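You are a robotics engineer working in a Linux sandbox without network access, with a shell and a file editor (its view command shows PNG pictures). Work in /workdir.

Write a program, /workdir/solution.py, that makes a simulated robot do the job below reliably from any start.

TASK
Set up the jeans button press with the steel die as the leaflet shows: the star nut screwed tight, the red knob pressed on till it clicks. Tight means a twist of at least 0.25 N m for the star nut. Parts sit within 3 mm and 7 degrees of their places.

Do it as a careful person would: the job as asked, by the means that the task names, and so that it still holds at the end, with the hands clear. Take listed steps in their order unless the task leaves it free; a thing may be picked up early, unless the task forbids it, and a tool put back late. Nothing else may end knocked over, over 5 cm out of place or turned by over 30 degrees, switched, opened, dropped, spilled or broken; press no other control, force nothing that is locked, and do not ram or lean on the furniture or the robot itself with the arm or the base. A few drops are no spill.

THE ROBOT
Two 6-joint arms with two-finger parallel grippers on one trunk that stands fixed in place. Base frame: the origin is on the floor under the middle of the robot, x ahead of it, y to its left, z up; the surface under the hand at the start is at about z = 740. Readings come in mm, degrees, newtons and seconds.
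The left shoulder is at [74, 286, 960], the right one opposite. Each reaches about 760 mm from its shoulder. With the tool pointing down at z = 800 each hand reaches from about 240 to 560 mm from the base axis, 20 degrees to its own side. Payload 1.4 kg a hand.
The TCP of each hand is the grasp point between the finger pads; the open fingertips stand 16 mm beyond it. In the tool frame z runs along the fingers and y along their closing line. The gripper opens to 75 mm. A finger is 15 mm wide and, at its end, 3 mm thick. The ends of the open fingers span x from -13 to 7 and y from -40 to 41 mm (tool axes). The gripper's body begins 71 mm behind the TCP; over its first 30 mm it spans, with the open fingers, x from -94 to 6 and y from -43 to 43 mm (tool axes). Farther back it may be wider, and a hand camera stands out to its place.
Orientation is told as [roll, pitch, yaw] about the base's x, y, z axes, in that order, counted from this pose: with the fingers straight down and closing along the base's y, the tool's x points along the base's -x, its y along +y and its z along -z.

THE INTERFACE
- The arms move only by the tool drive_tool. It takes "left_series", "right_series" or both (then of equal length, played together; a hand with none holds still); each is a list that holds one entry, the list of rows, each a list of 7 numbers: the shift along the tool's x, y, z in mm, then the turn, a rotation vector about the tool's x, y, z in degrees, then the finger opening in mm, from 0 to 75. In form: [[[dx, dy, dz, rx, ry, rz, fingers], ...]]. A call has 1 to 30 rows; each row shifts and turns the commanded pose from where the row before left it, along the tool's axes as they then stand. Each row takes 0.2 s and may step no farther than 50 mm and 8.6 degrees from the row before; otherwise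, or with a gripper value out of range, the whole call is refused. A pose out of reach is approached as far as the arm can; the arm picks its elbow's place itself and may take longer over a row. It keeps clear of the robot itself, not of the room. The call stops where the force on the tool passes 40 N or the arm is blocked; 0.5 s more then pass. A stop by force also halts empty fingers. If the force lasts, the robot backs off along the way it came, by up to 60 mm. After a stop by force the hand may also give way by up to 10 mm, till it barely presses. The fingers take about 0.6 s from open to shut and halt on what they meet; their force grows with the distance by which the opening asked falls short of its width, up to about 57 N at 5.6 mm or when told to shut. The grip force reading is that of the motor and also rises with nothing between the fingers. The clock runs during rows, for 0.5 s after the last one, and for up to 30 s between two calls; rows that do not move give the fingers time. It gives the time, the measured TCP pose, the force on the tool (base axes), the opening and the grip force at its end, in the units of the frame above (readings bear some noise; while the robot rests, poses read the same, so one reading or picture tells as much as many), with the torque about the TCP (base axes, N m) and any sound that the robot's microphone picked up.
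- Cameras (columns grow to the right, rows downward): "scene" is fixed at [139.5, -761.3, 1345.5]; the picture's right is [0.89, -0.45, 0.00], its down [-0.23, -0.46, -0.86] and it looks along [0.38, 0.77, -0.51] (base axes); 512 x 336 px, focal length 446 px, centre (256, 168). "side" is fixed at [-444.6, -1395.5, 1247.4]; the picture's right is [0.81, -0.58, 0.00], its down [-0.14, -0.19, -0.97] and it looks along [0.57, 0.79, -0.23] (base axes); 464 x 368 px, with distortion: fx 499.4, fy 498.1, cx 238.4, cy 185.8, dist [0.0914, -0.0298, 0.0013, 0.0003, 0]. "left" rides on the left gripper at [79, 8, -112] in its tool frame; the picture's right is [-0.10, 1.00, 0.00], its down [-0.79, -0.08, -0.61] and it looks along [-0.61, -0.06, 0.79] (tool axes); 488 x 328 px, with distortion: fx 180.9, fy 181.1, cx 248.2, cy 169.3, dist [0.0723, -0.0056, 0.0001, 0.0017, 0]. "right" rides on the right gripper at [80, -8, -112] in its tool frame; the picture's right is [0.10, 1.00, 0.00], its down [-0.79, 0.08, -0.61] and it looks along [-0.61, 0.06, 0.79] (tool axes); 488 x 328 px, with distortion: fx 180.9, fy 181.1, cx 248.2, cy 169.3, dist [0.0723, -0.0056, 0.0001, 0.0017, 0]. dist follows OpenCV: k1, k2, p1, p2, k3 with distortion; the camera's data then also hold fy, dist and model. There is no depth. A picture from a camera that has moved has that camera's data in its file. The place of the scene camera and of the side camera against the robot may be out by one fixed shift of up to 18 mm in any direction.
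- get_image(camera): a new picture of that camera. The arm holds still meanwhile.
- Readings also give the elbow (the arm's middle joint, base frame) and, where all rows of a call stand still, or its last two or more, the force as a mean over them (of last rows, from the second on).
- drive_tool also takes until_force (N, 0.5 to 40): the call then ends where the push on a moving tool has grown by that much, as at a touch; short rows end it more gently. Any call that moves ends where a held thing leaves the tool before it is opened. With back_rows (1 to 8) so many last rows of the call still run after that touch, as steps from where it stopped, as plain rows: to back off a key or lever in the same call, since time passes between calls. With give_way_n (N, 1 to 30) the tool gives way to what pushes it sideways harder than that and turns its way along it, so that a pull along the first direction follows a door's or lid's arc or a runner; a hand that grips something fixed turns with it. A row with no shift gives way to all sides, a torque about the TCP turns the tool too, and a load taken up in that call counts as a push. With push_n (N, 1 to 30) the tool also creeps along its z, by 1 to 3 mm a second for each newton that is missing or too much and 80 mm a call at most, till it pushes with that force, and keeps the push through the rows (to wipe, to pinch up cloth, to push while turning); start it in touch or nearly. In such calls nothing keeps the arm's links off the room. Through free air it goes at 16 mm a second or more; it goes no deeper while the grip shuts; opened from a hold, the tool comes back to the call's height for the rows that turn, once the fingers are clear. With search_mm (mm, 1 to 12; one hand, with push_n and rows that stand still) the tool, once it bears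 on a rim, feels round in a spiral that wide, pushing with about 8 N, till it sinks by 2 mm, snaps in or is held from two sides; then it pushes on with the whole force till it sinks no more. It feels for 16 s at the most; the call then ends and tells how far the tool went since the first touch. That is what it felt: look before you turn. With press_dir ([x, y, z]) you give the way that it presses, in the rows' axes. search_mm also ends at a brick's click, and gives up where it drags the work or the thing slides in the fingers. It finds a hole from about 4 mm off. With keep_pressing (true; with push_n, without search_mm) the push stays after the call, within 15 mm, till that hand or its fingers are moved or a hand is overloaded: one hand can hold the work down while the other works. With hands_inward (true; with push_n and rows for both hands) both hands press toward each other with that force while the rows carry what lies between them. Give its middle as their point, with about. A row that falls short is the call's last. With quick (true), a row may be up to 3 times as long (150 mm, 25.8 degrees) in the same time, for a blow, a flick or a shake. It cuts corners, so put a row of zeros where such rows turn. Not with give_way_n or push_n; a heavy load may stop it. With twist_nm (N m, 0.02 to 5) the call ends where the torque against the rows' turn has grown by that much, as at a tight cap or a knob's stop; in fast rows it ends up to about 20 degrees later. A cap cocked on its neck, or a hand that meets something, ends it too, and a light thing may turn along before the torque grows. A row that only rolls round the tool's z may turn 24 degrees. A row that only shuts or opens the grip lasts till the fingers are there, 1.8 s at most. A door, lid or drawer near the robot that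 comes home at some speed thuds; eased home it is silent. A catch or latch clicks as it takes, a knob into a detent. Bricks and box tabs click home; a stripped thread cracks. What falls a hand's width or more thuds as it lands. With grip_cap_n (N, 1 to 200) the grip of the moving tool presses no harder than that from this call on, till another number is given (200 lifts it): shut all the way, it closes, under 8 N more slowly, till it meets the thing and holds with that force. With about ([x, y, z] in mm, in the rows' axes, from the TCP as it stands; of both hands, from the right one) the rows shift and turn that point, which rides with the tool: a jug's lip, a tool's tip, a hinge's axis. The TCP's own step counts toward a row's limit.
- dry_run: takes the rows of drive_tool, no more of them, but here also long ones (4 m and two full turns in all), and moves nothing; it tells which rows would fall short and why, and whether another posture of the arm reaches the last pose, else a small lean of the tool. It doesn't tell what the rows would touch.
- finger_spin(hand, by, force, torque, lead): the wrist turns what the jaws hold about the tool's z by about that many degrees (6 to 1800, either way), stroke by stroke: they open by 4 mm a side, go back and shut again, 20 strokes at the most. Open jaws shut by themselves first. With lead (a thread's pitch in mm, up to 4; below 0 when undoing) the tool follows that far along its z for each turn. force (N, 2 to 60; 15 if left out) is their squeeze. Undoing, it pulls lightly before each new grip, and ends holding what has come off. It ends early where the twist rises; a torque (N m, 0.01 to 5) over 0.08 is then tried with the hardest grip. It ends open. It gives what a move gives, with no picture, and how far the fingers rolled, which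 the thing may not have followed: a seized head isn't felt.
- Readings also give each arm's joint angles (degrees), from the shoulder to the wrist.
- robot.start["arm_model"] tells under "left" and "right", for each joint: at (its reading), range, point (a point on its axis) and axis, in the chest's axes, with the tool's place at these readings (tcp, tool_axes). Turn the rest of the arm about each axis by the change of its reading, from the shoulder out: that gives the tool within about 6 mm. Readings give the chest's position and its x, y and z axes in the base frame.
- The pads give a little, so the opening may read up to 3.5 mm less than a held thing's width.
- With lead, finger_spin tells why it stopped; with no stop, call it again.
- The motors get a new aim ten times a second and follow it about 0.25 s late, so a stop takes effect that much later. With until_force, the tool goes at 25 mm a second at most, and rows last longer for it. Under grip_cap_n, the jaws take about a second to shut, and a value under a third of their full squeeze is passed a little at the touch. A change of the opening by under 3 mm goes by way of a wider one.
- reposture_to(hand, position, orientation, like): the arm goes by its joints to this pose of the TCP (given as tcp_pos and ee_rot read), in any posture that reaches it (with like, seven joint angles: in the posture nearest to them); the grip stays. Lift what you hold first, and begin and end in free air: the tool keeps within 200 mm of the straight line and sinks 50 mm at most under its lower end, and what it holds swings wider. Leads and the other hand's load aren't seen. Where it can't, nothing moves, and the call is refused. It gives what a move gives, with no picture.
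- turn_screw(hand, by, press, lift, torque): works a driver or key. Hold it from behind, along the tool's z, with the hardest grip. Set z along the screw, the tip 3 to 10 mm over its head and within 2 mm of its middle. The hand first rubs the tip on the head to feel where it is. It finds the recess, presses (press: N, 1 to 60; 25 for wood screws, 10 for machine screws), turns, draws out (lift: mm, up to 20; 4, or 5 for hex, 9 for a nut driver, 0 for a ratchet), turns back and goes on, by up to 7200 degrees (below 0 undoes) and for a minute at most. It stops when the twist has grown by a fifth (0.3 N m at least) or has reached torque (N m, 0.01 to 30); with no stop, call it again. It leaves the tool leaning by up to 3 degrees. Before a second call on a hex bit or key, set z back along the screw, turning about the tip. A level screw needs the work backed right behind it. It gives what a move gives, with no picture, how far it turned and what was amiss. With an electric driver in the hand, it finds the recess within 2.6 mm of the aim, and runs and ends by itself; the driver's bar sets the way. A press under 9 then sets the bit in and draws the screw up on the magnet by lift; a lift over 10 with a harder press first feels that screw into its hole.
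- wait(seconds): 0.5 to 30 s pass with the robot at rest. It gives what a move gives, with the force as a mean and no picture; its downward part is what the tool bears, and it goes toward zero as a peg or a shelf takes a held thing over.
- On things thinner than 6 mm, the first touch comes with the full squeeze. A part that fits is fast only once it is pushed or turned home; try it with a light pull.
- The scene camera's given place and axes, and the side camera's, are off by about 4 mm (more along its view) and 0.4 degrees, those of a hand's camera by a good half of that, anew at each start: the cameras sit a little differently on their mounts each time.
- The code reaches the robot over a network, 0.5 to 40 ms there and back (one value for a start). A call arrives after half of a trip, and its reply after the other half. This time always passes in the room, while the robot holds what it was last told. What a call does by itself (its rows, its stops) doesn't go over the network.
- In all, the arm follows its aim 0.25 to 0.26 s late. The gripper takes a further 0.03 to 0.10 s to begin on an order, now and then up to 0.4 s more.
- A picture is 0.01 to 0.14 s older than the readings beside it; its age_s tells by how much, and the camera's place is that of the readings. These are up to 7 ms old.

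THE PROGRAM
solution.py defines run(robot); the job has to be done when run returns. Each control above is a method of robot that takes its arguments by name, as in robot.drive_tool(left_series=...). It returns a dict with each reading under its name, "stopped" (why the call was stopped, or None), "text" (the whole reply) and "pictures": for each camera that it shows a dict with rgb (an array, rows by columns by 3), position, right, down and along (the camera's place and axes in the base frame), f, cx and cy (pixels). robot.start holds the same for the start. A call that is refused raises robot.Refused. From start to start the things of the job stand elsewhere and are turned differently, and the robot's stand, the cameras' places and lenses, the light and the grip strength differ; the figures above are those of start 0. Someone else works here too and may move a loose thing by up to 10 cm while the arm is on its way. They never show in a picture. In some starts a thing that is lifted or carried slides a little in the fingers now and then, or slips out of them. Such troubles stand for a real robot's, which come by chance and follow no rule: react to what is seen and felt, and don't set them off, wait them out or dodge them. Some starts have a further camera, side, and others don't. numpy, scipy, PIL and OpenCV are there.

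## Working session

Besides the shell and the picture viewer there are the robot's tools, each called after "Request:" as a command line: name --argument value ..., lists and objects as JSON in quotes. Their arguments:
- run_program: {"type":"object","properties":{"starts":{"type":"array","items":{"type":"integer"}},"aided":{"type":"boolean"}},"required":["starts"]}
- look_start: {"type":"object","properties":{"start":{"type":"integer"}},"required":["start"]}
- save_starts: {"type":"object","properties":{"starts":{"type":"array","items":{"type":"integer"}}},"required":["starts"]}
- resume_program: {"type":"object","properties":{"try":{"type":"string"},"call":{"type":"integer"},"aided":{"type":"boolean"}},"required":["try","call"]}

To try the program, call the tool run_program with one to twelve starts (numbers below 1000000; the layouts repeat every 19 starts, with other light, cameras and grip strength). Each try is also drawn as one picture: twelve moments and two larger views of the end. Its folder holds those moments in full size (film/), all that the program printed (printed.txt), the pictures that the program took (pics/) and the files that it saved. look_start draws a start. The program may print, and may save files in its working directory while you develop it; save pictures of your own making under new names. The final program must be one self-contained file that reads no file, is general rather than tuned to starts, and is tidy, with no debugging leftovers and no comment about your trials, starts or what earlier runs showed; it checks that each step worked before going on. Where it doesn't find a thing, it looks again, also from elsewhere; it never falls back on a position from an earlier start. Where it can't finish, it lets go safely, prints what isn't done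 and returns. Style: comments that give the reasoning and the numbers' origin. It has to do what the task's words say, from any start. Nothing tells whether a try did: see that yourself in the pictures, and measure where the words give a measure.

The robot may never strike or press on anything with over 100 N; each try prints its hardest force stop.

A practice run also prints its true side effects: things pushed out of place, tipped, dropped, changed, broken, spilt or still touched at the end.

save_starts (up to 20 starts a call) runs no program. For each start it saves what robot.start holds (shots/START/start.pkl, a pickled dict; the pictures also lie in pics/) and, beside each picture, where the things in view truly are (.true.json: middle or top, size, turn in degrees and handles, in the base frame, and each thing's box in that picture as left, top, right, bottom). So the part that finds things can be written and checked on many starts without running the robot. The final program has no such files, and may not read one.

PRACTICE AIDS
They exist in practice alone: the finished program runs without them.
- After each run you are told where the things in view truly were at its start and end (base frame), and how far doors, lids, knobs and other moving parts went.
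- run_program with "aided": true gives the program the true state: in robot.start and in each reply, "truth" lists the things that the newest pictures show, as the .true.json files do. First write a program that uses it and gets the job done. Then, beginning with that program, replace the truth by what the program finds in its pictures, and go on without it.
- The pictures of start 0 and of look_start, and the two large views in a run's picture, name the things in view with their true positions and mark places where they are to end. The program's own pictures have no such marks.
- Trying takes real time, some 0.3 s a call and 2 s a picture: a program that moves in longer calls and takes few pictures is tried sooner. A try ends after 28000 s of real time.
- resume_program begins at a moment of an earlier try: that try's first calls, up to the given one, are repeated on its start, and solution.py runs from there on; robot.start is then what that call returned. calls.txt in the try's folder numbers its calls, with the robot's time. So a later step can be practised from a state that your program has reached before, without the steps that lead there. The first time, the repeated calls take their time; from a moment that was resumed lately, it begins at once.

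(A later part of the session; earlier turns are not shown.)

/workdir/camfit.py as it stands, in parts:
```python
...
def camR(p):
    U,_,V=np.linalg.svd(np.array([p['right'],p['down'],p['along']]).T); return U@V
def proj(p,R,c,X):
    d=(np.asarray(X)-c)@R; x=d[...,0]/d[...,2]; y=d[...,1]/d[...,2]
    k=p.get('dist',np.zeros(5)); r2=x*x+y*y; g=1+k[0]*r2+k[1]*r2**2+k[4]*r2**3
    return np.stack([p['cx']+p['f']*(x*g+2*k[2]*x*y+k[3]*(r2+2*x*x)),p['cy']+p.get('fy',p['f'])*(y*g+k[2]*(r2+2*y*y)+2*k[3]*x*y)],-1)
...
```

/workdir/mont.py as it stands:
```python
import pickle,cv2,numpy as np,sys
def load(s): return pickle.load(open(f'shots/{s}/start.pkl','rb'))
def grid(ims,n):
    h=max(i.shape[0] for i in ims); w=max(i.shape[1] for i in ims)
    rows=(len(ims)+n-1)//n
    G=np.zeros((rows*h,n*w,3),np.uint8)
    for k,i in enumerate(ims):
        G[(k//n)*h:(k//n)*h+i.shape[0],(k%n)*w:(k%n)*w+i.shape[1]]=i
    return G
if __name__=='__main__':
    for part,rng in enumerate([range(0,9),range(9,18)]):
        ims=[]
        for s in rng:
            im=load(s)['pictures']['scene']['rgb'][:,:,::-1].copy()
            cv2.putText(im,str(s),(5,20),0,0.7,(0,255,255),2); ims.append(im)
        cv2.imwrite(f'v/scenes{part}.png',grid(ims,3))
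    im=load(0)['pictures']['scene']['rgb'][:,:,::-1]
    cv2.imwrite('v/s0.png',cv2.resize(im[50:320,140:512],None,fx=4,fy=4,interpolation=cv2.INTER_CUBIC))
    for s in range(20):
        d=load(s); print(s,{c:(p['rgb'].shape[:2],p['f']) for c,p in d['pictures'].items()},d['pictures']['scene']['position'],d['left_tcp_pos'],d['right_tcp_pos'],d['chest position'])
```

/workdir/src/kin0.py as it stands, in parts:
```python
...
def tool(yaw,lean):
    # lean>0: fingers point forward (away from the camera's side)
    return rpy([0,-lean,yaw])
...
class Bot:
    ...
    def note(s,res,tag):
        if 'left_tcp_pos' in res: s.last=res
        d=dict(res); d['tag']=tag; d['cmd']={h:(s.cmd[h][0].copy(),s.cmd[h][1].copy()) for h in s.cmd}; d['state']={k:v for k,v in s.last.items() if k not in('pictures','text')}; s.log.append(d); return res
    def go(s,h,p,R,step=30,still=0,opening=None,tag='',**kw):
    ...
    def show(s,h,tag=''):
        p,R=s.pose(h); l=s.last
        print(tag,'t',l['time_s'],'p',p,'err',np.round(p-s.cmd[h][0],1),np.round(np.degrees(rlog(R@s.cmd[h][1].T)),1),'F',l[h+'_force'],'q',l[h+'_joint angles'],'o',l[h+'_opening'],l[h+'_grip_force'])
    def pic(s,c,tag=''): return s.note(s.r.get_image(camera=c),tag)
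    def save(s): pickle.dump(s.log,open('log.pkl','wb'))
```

Request:
run_program --starts '[0,5,13,14,17,12]' --aided true

```text
start 0: the program ran to its end; ended at 168 s after 120 calls; force stops 0; side effects: none; picture: runs/003_start0/film.png
truly, at the start (base frame, mm): steel die middle [489.0, -72.0, 753.0], turned -69.0 degrees; guide ring middle [391.0, -61.0, 749.0], turned -36.0 degrees; square riser middle [575.0, 102.0, 765.0], turned -31.0 degrees; press head middle [358.0, 78.0, 754.0], turned -141.0 degrees; return spring middle [346.0, -170.0, 754.0], turned -78.0 degrees; ram middle [455.0, -171.0, 787.0], turned -143.0 degrees; star nut middle [317.0, -236.0, 750.0], turned -116.0 degrees; palm knob middle [316.0, -66.0, 756.0], turned -134.0 degrees; eyelet die middle [506.0, -196.0, 771.0], turned -84.0 degrees; die block middle [506.0, -196.0, 755.0], turned -84.0 degrees; yellow t-shirt middle [406.0, -387.0, 761.0], its own corners (two of the hem, then the upper outer ends) [[339.0, -349.0, 742.0], [456.0, -472.0, 742.0], [464.0, -439.0, 780.0], [356.0, -282.0, 741.0]], the middle of its top edge [503.0, -406.0, 744.0], 24% lying open
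truly, at the end (base frame, mm): steel die middle [489.0, -72.0, 753.0], turned -69.0 degrees; guide ring middle [391.0, -61.0, 749.0], turned -36.0 degrees; square riser middle [575.0, 102.0, 765.0], turned -31.0 degrees; press head middle [358.0, 78.0, 754.0], turned -141.0 degrees; return spring middle [346.0, -170.0, 754.0], turned -78.0 degrees; ram middle [455.0, -171.0, 787.0], turned -143.0 degrees; star nut middle [317.0, -236.0, 750.0], turned -116.0 degrees; palm knob middle [316.0, -66.0, 756.0], turned -134.0 degrees; yellow t-shirt middle [406.0, -387.0, 761.0], its own corners (two of the hem, then the upper outer ends) [[339.0, -349.0, 742.0], [456.0, -472.0, 742.0], [464.0, -439.0, 780.0], [356.0, -282.0, 741.0]], the middle of its top edge [503.0, -406.0, 744.0], 24% lying open; eyelet die middle [506.0, -196.0, 771.0], turned -84.0 degrees; die block middle [506.0, -196.0, 755.0], turned -84.0 degrees

start 5: the program ran to its end; ended at 152 s after 120 calls; force stops 0; side effects: none; picture: runs/003_start5/film.png
truly, at the start (base frame, mm): steel die middle [356.0, -110.0, 753.0], turned 107.0 degrees; guide ring middle [324.0, 65.0, 749.0], turned 2.0 degrees; square riser middle [493.0, 106.0, 765.0], turned -9.0 degrees; press head middle [570.0, 212.0, 754.0], turned 40.0 degrees; return spring middle [598.0, -88.0, 754.0], turned 27.0 degrees; ram middle [549.0, -246.0, 783.0], turned 53.0 degrees; star nut middle [354.0, 178.0, 750.0], turned -176.0 degrees; palm knob middle [392.0, -244.0, 756.0], turned -135.0 degrees; eyelet die middle [480.0, -165.0, 771.0], turned -90.0 degrees; die block middle [480.0, -165.0, 755.0], turned -90.0 degrees; yellow t-shirt middle [406.0, -387.0, 761.0], its own corners (two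 of the hem, then the upper outer ends) [[339.0, -349.0, 742.0], [456.0, -472.0, 742.0], [464.0, -439.0, 780.0], [356.0, -282.0, 741.0]], the middle of its top edge [503.0, -406.0, 744.0], 24% lying open
truly, at the end (base frame, mm): steel die middle [356.0, -110.0, 753.0], turned 107.0 degrees; guide ring middle [324.0, 65.0, 749.0], turned 2.0 degrees; square riser middle [493.0, 106.0, 765.0], turned -9.0 degrees; press head middle [570.0, 212.0, 754.0], turned 40.0 degrees; return spring middle [598.0, -88.0, 754.0], turned 27.0 degrees; ram middle [549.0, -246.0, 783.0], turned 53.0 degrees; star nut middle [354.0, 178.0, 750.0], turned -176.0 degrees; palm knob middle [392.0, -244.0, 756.0], turned -135.0 degrees; yellow t-shirt middle [406.0, -387.0, 761.0], its own corners (two of the hem, then the upper outer ends) [[339.0, -349.0, 742.0], [456.0, -472.0, 742.0], [464.0, -439.0, 780.0], [356.0, -282.0, 741.0]], the middle of its top edge [503.0, -406.0, 744.0], 24% lying open; eyelet die middle [480.0, -165.0, 771.0], turned -90.0 degrees; die block middle [480.0, -165.0, 755.0], turned -90.0 degrees

start 13: the program ran to its end; ended at 175 s after 120 calls; force stops 0; side effects: none; picture: runs/003_start13/film.png
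truly, at the start (base frame, mm): steel die middle [514.0, -95.0, 753.0], turned -59.0 degrees; guide ring middle [571.0, -184.0, 749.0], turned -166.0 degrees; square riser middle [552.0, 166.0, 765.0], turned -4.0 degrees; press head middle [406.0, 127.0, 754.0], turned -160.0 degrees; return spring middle [319.0, -177.0, 754.0], turned 130.0 degrees; ram middle [433.0, -237.0, 783.0], turned 83.0 degrees; star nut middle [377.0, 22.0, 750.0], turned 29.0 degrees; palm knob middle [544.0, 88.0, 756.0], turned 45.0 degrees; eyelet die middle [447.0, -134.0, 771.0], turned -96.0 degrees; die block middle [447.0, -134.0, 755.0], turned -96.0 degrees; yellow t-shirt middle [406.0, -387.0, 761.0], its own corners (two of the hem, then the upper outer ends) [[339.0, -349.0, 742.0], [456.0, -472.0, 742.0], [464.0, -439.0, 780.0], [356.0, -282.0, 741.0]], the middle of its top edge [503.0, -406.0, 744.0], 24% lying open
truly, at the end (base frame, mm): steel die middle [514.0, -95.0, 753.0], turned -59.0 degrees; guide ring middle [571.0, -184.0, 749.0], turned -166.0 degrees; square riser middle [552.0, 166.0, 765.0], turned -4.0 degrees; press head middle [406.0, 127.0, 754.0], turned -160.0 degrees; return spring middle [319.0, -177.0, 754.0], turned 130.0 degrees; ram middle [433.0, -237.0, 783.0], turned 83.0 degrees; star nut middle [377.0, 22.0, 750.0], turned 29.0 degrees; palm knob middle [544.0, 88.0, 756.0], turned 45.0 degrees; yellow t-shirt middle [406.0, -387.0, 761.0], its own corners (two of the hem, then the upper outer ends) [[339.0, -349.0, 742.0], [456.0, -472.0, 742.0], [464.0, -439.0, 780.0], [356.0, -282.0, 741.0]], the middle of its top edge [503.0, -406.0, 744.0], 24% lying open; eyelet die middle [447.0, -134.0, 771.0], turned -96.0 degrees; die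 block middle [447.0, -134.0, 755.0], turned -96.0 degrees

start 14: the program ran to its end; ended at 160 s after 120 calls; force stops 0; side effects: none; picture: runs/003_start14/film.png
truly, at the start (base frame, mm): steel die middle [339.0, -128.0, 753.0], turned -116.0 degrees; guide ring middle [557.0, -21.0, 749.0], turned 114.0 degrees; square riser middle [397.0, 210.0, 765.0], turned -40.0 degrees; press head middle [411.0, 127.0, 754.0], turned -111.0 degrees; return spring middle [511.0, 149.0, 754.0], turned 54.0 degrees; ram middle [353.0, -188.0, 783.0], turned 173.0 degrees; star nut middle [270.0, 27.0, 750.0], turned -133.0 degrees; palm knob middle [245.0, -119.0, 756.0], turned 14.0 degrees; eyelet die middle [436.0, -103.0, 771.0], turned -92.0 degrees; die block middle [436.0, -103.0, 755.0], turned -92.0 degrees; yellow t-shirt middle [356.0, -337.0, 761.0], its own corners (two of the hem, then the upper outer ends) [[289.0, -299.0, 742.0], [406.0, -422.0, 742.0], [414.0, -389.0, 780.0], [306.0, -232.0, 741.0]], the middle of its top edge [453.0, -356.0, 744.0], 24% lying open; leaflet middle [704.0, 62.0, 873.0], turned -86.0 degrees
truly, at the end (base frame, mm): steel die middle [339.0, -128.0, 753.0], turned -116.0 degrees; guide ring middle [557.0, -21.0, 749.0], turned 114.0 degrees; square riser middle [397.0, 210.0, 765.0], turned -40.0 degrees; press head middle [411.0, 127.0, 754.0], turned -111.0 degrees; return spring middle [511.0, 149.0, 754.0], turned 54.0 degrees; ram middle [353.0, -188.0, 783.0], turned 173.0 degrees; star nut middle [270.0, 27.0, 750.0], turned -133.0 degrees; palm knob middle [245.0, -119.0, 756.0], turned 14.0 degrees; yellow t-shirt middle [356.0, -337.0, 761.0], its own corners (two of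 the hem, then the upper outer ends) [[289.0, -299.0, 742.0], [406.0, -422.0, 742.0], [414.0, -389.0, 780.0], [306.0, -232.0, 741.0]], the middle of its top edge [453.0, -356.0, 744.0], 24% lying open; eyelet die middle [436.0, -103.0, 771.0], turned -92.0 degrees; die block middle [436.0, -103.0, 755.0], turned -92.0 degrees

start 17: the program ran to its end; ended at 159 s after 120 calls; force stops 0; side effects: none; picture: runs/003_start17/film.png
truly, at the start (base frame, mm): steel die middle [477.0, 98.0, 753.0], turned -59.0 degrees; guide ring middle [334.0, 132.0, 749.0], turned -93.0 degrees; square riser middle [544.0, 297.0, 765.0], turned -60.0 degrees; press head middle [496.0, 190.0, 754.0], turned -169.0 degrees; return spring middle [359.0, 23.0, 754.0], turned 99.0 degrees; ram middle [584.0, -17.0, 783.0], turned -139.0 degrees; star nut middle [308.0, -63.0, 750.0], turned -49.0 degrees; palm knob middle [311.0, -181.0, 756.0], turned 24.0 degrees; eyelet die middle [480.0, -115.0, 771.0], turned -90.0 degrees; die block middle [480.0, -115.0, 755.0], turned -90.0 degrees; yellow t-shirt middle [406.0, -337.0, 761.0], its own corners (two of the hem, then the upper outer ends) [[339.0, -299.0, 742.0], [456.0, -422.0, 742.0], [464.0, -389.0, 780.0], [356.0, -232.0, 741.0]], the middle of its top edge [503.0, -356.0, 744.0], 24% lying open
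truly, at the end (base frame, mm): steel die middle [477.0, 98.0, 753.0], turned -59.0 degrees; guide ring middle [334.0, 132.0, 749.0], turned -93.0 degrees; square riser middle [544.0, 297.0, 765.0], turned -60.0 degrees; press head middle [496.0, 190.0, 754.0], turned -169.0 degrees; return spring middle [359.0, 23.0, 754.0], turned 99.0 degrees; ram middle [584.0, -17.0, 783.0], turned -139.0 degrees; star nut middle [308.0, -63.0, 750.0], turned -49.0 degrees; palm knob middle [311.0, -181.0, 756.0], turned 24.0 degrees; yellow t-shirt middle [406.0, -337.0, 761.0], its own corners (two of the hem, then the upper outer ends) [[339.0, -299.0, 742.0], [456.0, -422.0, 742.0], [464.0, -389.0, 780.0], [356.0, -232.0, 741.0]], the middle of its top edge [503.0, -356.0, 744.0], 24% lying open; eyelet die middle [480.0, -115.0, 771.0], turned -90.0 degrees; die block middle [480.0, -115.0, 755.0], turned -90.0 degrees

start 12: the program ran to its end; ended at 165 s after 120 calls; force stops 0; side effects: none; picture: runs/003_start12/film.png
truly, at the start (base frame, mm): steel die middle [579.0, -50.0, 751.0], turned 87.0 degrees; guide ring middle [308.0, 30.0, 749.0], turned 138.0 degrees; square riser middle [470.0, 211.0, 765.0], turned 133.0 degrees; press head middle [440.0, 103.0, 754.0], turned -5.0 degrees; return spring middle [548.0, -178.0, 754.0], turned 85.0 degrees; ram middle [315.0, -245.0, 783.0], turned -68.0 degrees; star nut middle [283.0, -134.0, 750.0], turned -11.0 degrees; palm knob middle [529.0, -271.0, 756.0], turned -89.0 degrees; yellow t-shirt middle [356.0, -387.0, 761.0], its own corners (two of the hem, then the upper outer ends) [[289.0, -349.0, 742.0], [406.0, -472.0, 742.0], [414.0, -439.0, 780.0], [306.0, -282.0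, 741.0]], the middle of its top edge [453.0, -406.0, 744.0], 24% lying open; eyelet die middle [430.0, -165.0, 771.0], turned -90.0 degrees; die block middle [430.0, -165.0, 755.0], turned -90.0 degrees
truly, at the end (base frame, mm): steel die middle [579.0, -50.0, 751.0], turned 87.0 degrees; guide ring middle [308.0, 30.0, 749.0], turned 138.0 degrees; square riser middle [470.0, 211.0, 765.0], turned 133.0 degrees; press head middle [440.0, 103.0, 754.0], turned -5.0 degrees; return spring middle [548.0, -178.0, 754.0], turned 85.0 degrees; ram middle [315.0, -245.0, 783.0], turned -68.0 degrees; star nut middle [283.0, -134.0, 750.0], turned -11.0 degrees; palm knob middle [529.0, -271.0, 756.0], turned -89.0 degrees; yellow t-shirt middle [356.0, -387.0, 761.0], its own corners (two of the hem, then the upper outer ends) [[289.0, -349.0, 742.0], [406.0, -472.0, 742.0], [414.0, -439.0, 780.0], [306.0, -282.0, 741.0]], the middle of its top edge [453.0, -406.0, 744.0], 24% lying open; eyelet die middle [430.0, -165.0, 771.0], turned -90.0 degrees; die block middle [430.0, -165.0, 755.0], turned -90.0 degrees
```

```bash
cd /workdir; ls runs; for d in runs/*; do ls $d/pics/*.png | wc -l; done; df -h /workdir | tail -1
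```

```text
002_start0
003_start0
003_start12
003_start13
003_start14
003_start17
003_start5
16
62
62
62
62
62
62
/dev/vda        252G  1.7G   80G   3% /
```

```bash
cd /workdir; cat > t1.py <<'E'
from camfit import *
from mont import grid
import glob
def view(p,R,c,X,half,n=220):
    z=X-c; D=np.linalg.norm(z); z/=D; x=np.cross(z,[0,0,1.]); x/=np.linalg.norm(x); y=np.cross(z,x)
    g=np.linspace(-half,half,n); P=X+g[None,:,None]*x+g[:,None,None]*y
    u=proj(p,R,c,P).astype(np.float32); return cv2.remap(p['rgb'][:,:,::-1],u[...,0],u[...,1],cv2.INTER_CUBIC)
V=[]
for f in glob.glob('runs/00[23]*/log.pkl'):
    L=pickle.load(open(f,'rb')); T={t['name']:t for t in L[0]['truth']}
    for l in L[1:]:
        for c,p in l['pictures'].items():
            if c in('left','right'): V.append((T,p))
ims=[]
for n,half in [('steel die',30),('guide ring',35),('square riser',48),('star nut',40),('return spring',32),('ram',60),('palm knob',40)]:
    cand=[]
    for T,p in V:
        X=np.array(T[n]['centre']); R=camR(p); c=p['position']; d=(X-c)@R
        if d[2]<30: continue
        u=proj(p,R,c,X)
        if 40<u[0]<448 and 30<u[1]<140 or (30<u[0]<100 or 420<u[0]<460) and 30<u[1]<290: cand.append((d[2],X,p,R,c))
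    cand.sort(key=lambda a:a[0])
    for d,X,p,R,c in cand[:7]: ims.append(view(p,R,c,X,half))
cv2.imwrite('v/a.png',grid(ims,7))
E
python3 t1.py
```

```text
(no output)
```

View /workdir/v/a.png

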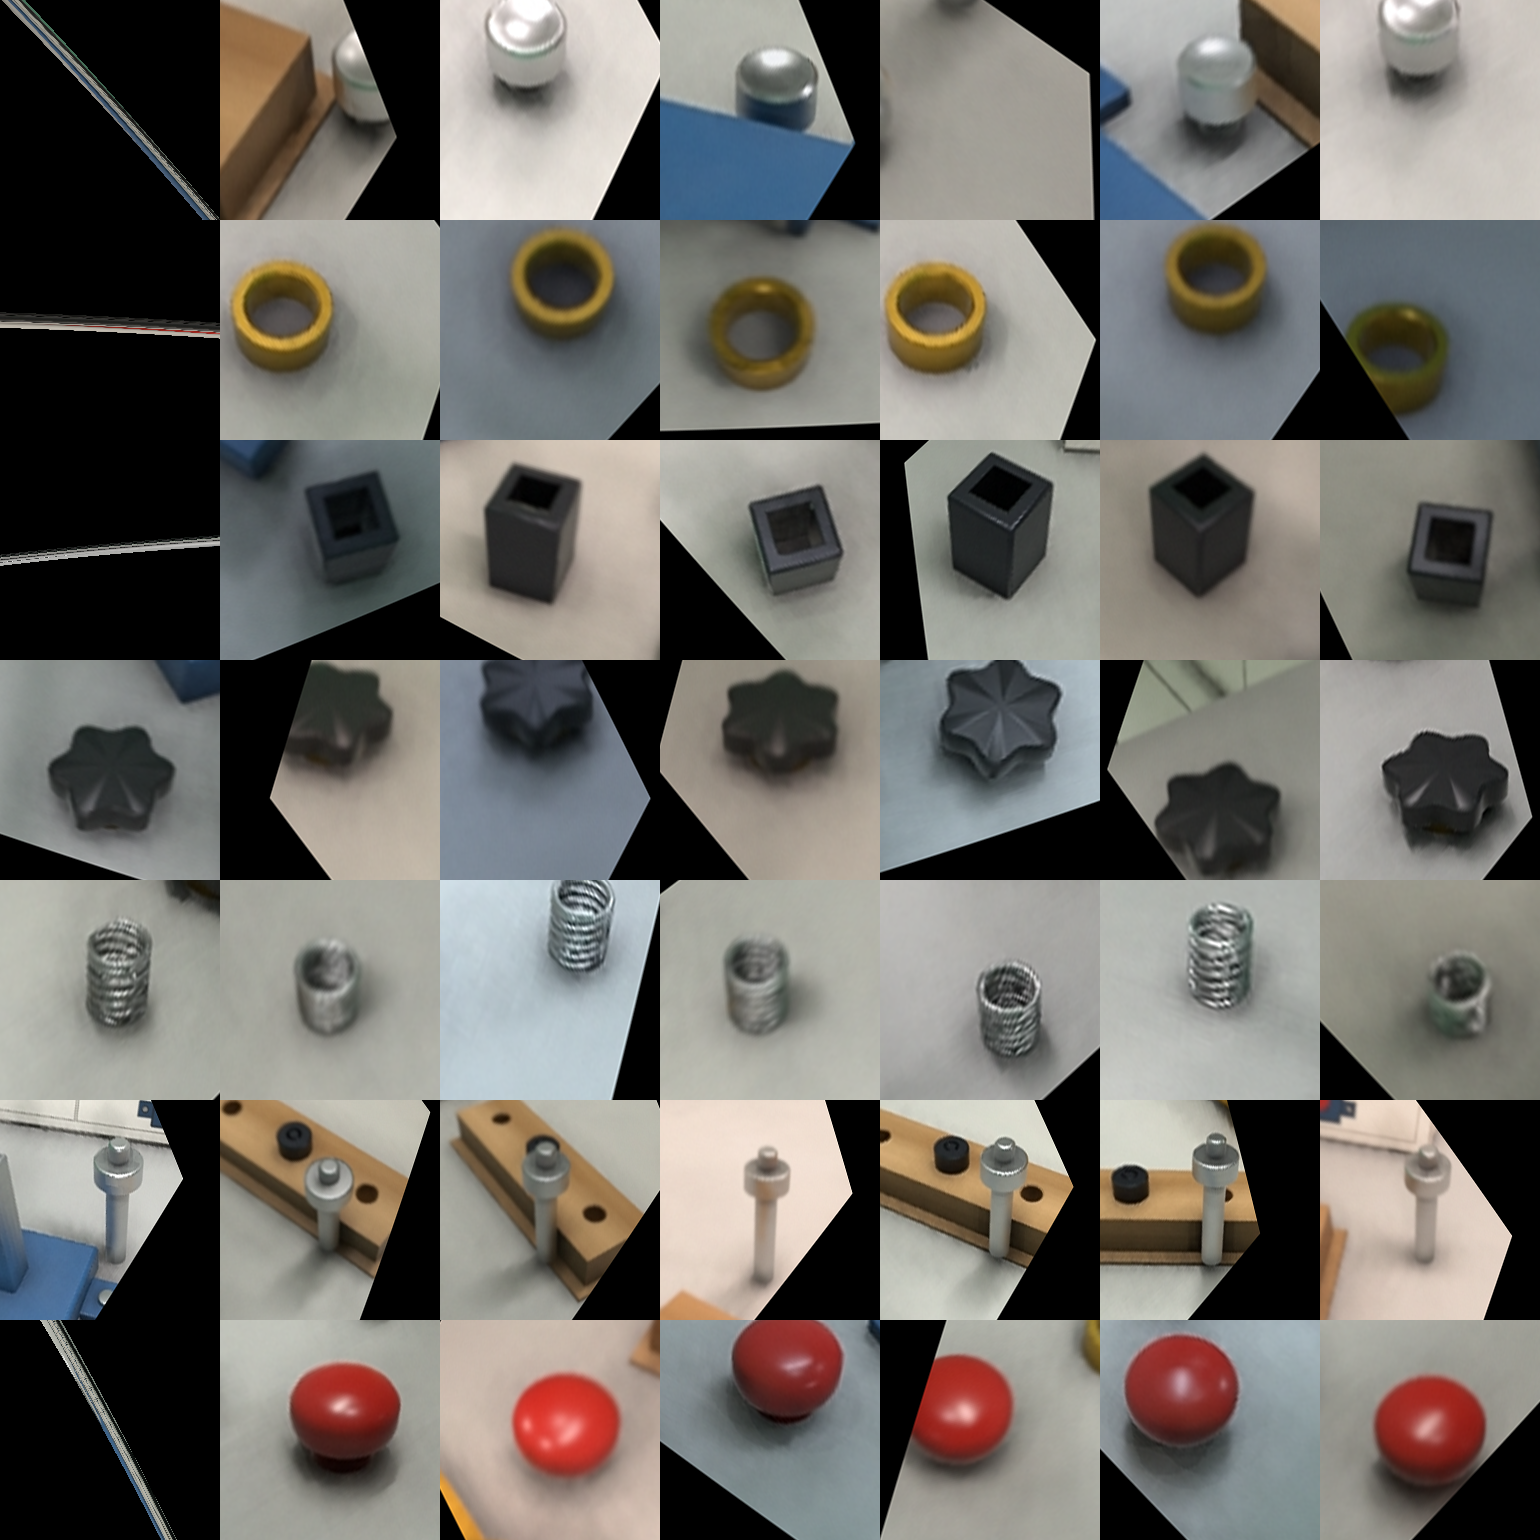

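```bash
cd /workdir; cat > src/e3.py <<'E'
def run(robot):
    b=Bot(robot); st=robot.start; b.note(st,'start')
    b.go('right',[280,-330,1000],tool(0,0)); b.go('left',[280,330,1000],tool(0,0))
    b.go('left',[380,60,930],tool(-30,0))
    b.go('right',[330,-200,1080],tool(45,25))
    r=b.go('right',[380,-70,1060],tool(90,40)); print(r['text'][-300:]); b.show('right')
    for y,o in ((-90,75),(-90,0),(-45,40),(0,40),(45,40),(75,75)):
        b.go('left',[380,60,930],tool(y,0),opening=o,still=3); b.show('left'); b.pic('right'); b.pic('scene'); b.pic('side'); b.pic('left')
    r=robot.dry_run(left_series=[[[0,0,0,0,0,0,75]]]); print(r)
    r=robot.dry_run(left_series=[[[0,0,-900,0,0,0,75]]]); print(r['text'])
    b.go('right',[330,-200,1080],tool(45,25))
    b.go('left',[380,60,930],tool(-30,0))
    for o in (70,60,50,40,30,20,10,5,0,20,22,23,40,75):
        b.go('left',*b.cmd['left'],opening=o); b.show('left',o); b.pic('left')
    b.save()
E
cat src/kin0.py src/e3.py > solution.py
```

```text
(no output)
```

Request:
run_program --starts '[13]'

```text
start 13: the program ran to its end; ended at 44 s after 67 calls; force stops 0; side effects: none; picture: runs/004_start13/film.png
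truly, at the start (base frame, mm): steel die middle [514.0, -95.0, 753.0], turned -59.0 degrees; guide ring middle [571.0, -184.0, 749.0], turned -166.0 degrees; square riser middle [552.0, 166.0, 765.0], turned -4.0 degrees; press head middle [406.0, 127.0, 754.0], turned -160.0 degrees; return spring middle [319.0, -177.0, 754.0], turned 130.0 degrees; ram middle [433.0, -237.0, 783.0], turned 83.0 degrees; star nut middle [377.0, 22.0, 750.0], turned 29.0 degrees; palm knob middle [544.0, 88.0, 756.0], turned 45.0 degrees; eyelet die middle [447.0, -134.0, 771.0], turned -96.0 degrees; die block middle [447.0, -134.0, 755.0], turned -96.0 degrees; yellow t-shirt middle [406.0, -387.0, 761.0], its own corners (two of the hem, then the upper outer ends) [[339.0, -349.0, 742.0], [456.0, -472.0, 742.0], [464.0, -439.0, 780.0], [356.0, -282.0, 741.0]], the middle of its top edge [503.0, -406.0, 744.0], 24% lying open
truly, at the end (base frame, mm): steel die middle [514.0, -95.0, 753.0], turned -59.0 degrees; guide ring middle [571.0, -184.0, 749.0], turned -166.0 degrees; square riser middle [552.0, 166.0, 765.0], turned -4.0 degrees; press head middle [406.0, 127.0, 754.0], turned -160.0 degrees; return spring middle [319.0, -177.0, 754.0], turned 130.0 degrees; ram middle [433.0, -237.0, 783.0], turned 83.0 degrees; star nut middle [377.0, 22.0, 750.0], turned 29.0 degrees; palm knob middle [544.0, 88.0, 756.0], turned 45.0 degrees; eyelet die middle [447.0, -134.0, 771.0], turned -96.0 degrees; die block middle [447.0, -134.0, 755.0], turned -96.0 degrees; yellow t-shirt middle [406.0, -387.0, 761.0], its own corners (two of the hem, then the upper outer ends) [[339.0, -349.0, 742.0], [456.0, -472.0, 742.0], [464.0, -439.0, 780.0], [356.0, -282.0, 741.0]], the middle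 of its top edge [503.0, -406.0, 744.0], 24% lying open; leaflet middle [757.0, -104.0, 873.0], turned -91.0 degrees
3.2] F [2.0, -2.1, -0.4] q [30.9, 27.4, 0.0, 82.3, 70.9, 90.0, 99.0] o 40.0 0.0
 t 23.5 p [379.9  61.2 927.5] err [-0.1  1.2 -2.5] [ 0.1  0.4 11.3] F [0.6, -0.6, 0.1] q [31.0, 24.3, 0.0, 86.9, 69.2, 89.8, 117.3] o 75.0 0.0
{'stopped': None, 'text': 'every row is in reach', 'every row is in reach': '', 'pictures': {}}
left hand would fall short: row 1 (row 1: joint 4, 6 at its end (1 is at the shoulder); short by 819.0 mm and 0.0 degrees; no clear posture reaches the last pose from here)
70 t 30.3 p [381.2  60.4 930.6] err [1.2 0.4 0.6] [-0.3 -0.2 11.8] F [-2.0, 1.1, -0.6] q [34.9, 39.9, 0.0, 62.0, 77.9, 89.9, 16.6] o 70.1 0.1
60 t 31.2 p [381.1  60.7 929.2] err [ 1.1  0.7 -0.8] [-0.1  0.  11.8] F [1.1, -0.7, 1.1] q [34.9, 40.2, 0.0, 61.8, 78.0, 89.9, 16.7] o 60.1 0.1
50 t 32.2 p [381.3  60.5 929.7] err [ 1.3  0.5 -0.3] [-0.1  0.  11.8] F [0.1, 0.0, 0.2] q [34.9, 40.2, 0.0, 61.6, 78.1, 89.9, 16.7] o 49.8 0.1
40 t 33.2 p [381.   60.6 929.5] err [ 1.   0.6 -0.5] [ 0.   0.1 11.7] F [-4.2, 2.3, -0.5] q [34.9, 40.2, 0.0, 61.6, 78.2, 89.9, 16.6] o 40.1 0.0
30 t 34.1 p [381.2  60.5 929.6] err [ 1.2  0.5 -0.4] [-0.1  0.  11.7] F [-0.2, 0.1, -1.3] q [34.9, 40.2, 0.0, 61.6, 78.1, 89.9, 16.6] o 29.9 0.1
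20 t 35.3 p [381.2  60.4 929.7] err [ 1.2  0.4 -0.3] [-0.1  0.  11.7] F [-0.8, 0.8, -0.9] q [34.9, 40.2, 0.0, 61.6, 78.1, 89.9, 16.6] o 20.1 0.1
10 t 36.3 p [381.3  60.4 929.7] err [ 1.3  0.4 -0.3] [-0.1  0.  11.7] F [0.4, 0.5, 0.0] q [34.9, 40.2, 0.0, 61.6, 78.1, 89.9, 16.6] o 10.0 0.0
5 t 37.2 p [380.4  61.  928.7] err [ 0.4  1.  -1.3] [ 0.1  0.3 11.7] F [-2.0, 1.2, -1.1] q [34.9, 40.2, 0.0, 61.9, 78.2, 89.9, 16.6] o 5.0 0.0
0 t 38.0 p [381.4  60.5 929.2] err [ 1.4  0.5 -0.8] [-0.1  0.  11.7] F [7.1, -4.4, 1.2] q [34.9, 40.2, 0.0, 61.8, 78.0, 89.9, 16.6] o 0.0 43.8
20 t 39.0 p [380.5  60.5 929.6] err [ 0.5  0.5 -0.4] [ 0.   0.1 11.7] F [-1.1, 0.4, -1.2] q [34.9, 40.3, 0.0, 61.6, 78.3, 89.9, 16.6] o 20.0 0.1
22 t 40.3 p [380.7  60.5 929.6] err [ 0.7  0.5 -0.4] [ 0.   0.1 11.6] F [-0.4, 0.4, -0.5] q [34.9, 40.3, 0.0, 61.6, 78.2, 89.9, 16.5] o 21.9 0.2
23 t 41.6 p [381.2  60.5 930.2] err [1.2 0.5 0.2] [-0.1  0.  11.6] F [-0.3, -0.8, 0.2] q [34.9, 40.3, 0.0, 61.4, 78.3, 89.9, 16.5] o 23.0 0.0
40 t 42.5 p [381.2  60.4 930.2] err [1.2 0.4 0.2] [-0.1  0.  11.6] F [-0.9, 0.2, 0.0] q [34.9, 40.3, 0.0, 61.4, 78.3, 89.9, 16.5] o 39.9 0.1
75 t 43.5 p [381.2  60.3 930.2] err [1.2 0.3 0.2] [-0.1  0.  11.6] F [0.4, -0.5, -0.5] q [34.9, 40.3, 0.0, 61.4, 78.3, 89.9, 16.5] o 74.7 0.0
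```

```bash
cd /workdir; head -c 3000 runs/004*/printed.txt | grep -v '^ t' | cut -c1-400; cat > t1.py <<'E'
from camfit import *
from mont import grid
import glob
def view(p,R,c,X,half,n=380):
    z=X-c; D=np.linalg.norm(z); z/=D; x=np.cross(z,[0,0,1.]); x/=np.linalg.norm(x); y=np.cross(z,x)
    g=np.linspace(-half,half,n); P=X+g[None,:,None]*x+g[:,None,None]*y
    u=proj(p,R,c,P).astype(np.float32); return cv2.remap(p['rgb'][:,:,::-1],u[...,0],u[...,1],cv2.INTER_CUBIC)
L=pickle.load(open(glob.glob('runs/004*/log.pkl')[0],'rb'))
ims=[]
for cam in('right','scene'):
  k=0
  for l in L[1:]:
    if cam in l['pictures']:
        p=l['pictures'][cam]; X=np.array(l['state']['left_tcp_pos'])+[0,0,80]
        if k in(0,1,3,5): ims.append((255*(view(p,camR(p),p['position'],X,130 if cam=='right' else 150)/255.)**.55).astype(np.uint8))
        k+=1
cv2.imwrite('v/a.png',grid(ims,4))
E
python3 t1.py
```

```text
ht_opening: 75.0
right_grip_force: 0.1
right_joint angles: [25.7, 14.6, 0.0, 73.2, 72.0, 54.7, -57.3]
right_elbow: [138.7, -261.0, 1217.8]
right joints allow a turn about the tool's z of: [180.0, -60.0]
chest position: [0.0, 0.0, 959.8]
chest axes: [[1.0, 0.0, 0.0], [0.0, 1.0, 0.0], [0.0, 0.0, 1.0]]
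{'stopped': None, 'text': 'every row is in reach', 'every row is in reach': '', 'pictures': {}}
left hand would fall short: row 1 (row 1: joint 4, 6 at its end (1 is at the shoulder); short by 819.0 mm and 0.0 degrees; no clear posture reaches the last pose from here)
70 t 30.3 p [381.2  60.4 930.6] err [1.2 0.4 0.6] [-0.3 -0.2 11.8] F [-2.0, 1.1, -0.6] q [34.9, 39.9, 0.0, 62.0, 77.9, 89.9, 16.6] o 70.1 0.1
60 t 31.2 p [381.1  60.7 929.2] err [ 1.1  0.7 -0.8] [-0.1  0.  11.8] F [1.1, -0.7, 1.1] q [34.9, 40.2, 0.0, 61.8, 78.0, 89.9, 16.7] o 60.1 0.1
50 t 32.2 p [381.3  60.5 929.7] err [ 1.3  0.5 -0.3] [-0.1  0.  11.8] F [0.1, 0.0, 0.2] q [34.9, 40.2, 0.0, 61.6, 78.1, 89.9, 16.7] o 49.8 0.1
40 t 33.2 p [381.   60.6 929.5] err [ 1.   0.6 -0.5] [ 0.   0.1 11.7] F [-4.2, 2.3, -0.5] q [34.9, 40.2, 0.0, 61.6, 78.2, 89.9, 16.6] o 40.1 0.0
30 t 34.1 p [381.2  60.5 929.6] err [ 1.2  0.5 -0.4] [-0.1  0.  11.7] F [-0.2, 0.1, -1.3] q [34.9, 40.2, 0.0, 61.6, 78.1, 89.9, 16.6] o 29.9 0.1
20 t 35.3 p [381.2  60.4 929.7] err [ 1.2  0.4 -0.3] [-0.1  0.  11.7] F [-0.8, 0.8, -0.9] q [34.9, 40.2, 0.0, 61.6, 78.1, 89.9, 16.6] o 20.1 0.1
10 t 36.3 p [381.3  60.4 929.7] err [ 1.3  0.4 -0.3] [-0.1  0.  11.7] F [0.4, 0.5, 0.0] q [34.9, 40.2, 0.0, 61.6, 78.1, 89.9, 16.6] o 10.0 0.0
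5 t 37.2 p [380.4  61.  928.7] err [ 0.4  1.  -1.3] [ 0.1  0.3 11.7] F [-2.0, 1.2, -1.1] q [34.9, 40.2, 0.0, 61.9, 78.2, 89.9, 16.6] o 5.0 0.0
0 t 38.0 p [381.4  60.5 929.2] err [ 1.4  0.5 -0.8] [-0.1  0.  11.7] F [7.1, -4.4, 1.2] q [34.9, 40.2, 0.0, 61.8, 78.0, 89.9, 16.6] o 0.0 43.8
20 t 39.0 p [380.5  60.5 929.6] err [ 0.5  0.5 -0.4] [ 0.   0.1 11.7] F [-1.1, 0.4, -1.2] q [34.9, 40.3, 0.0, 61.6, 78.3, 89.9, 16.6
```

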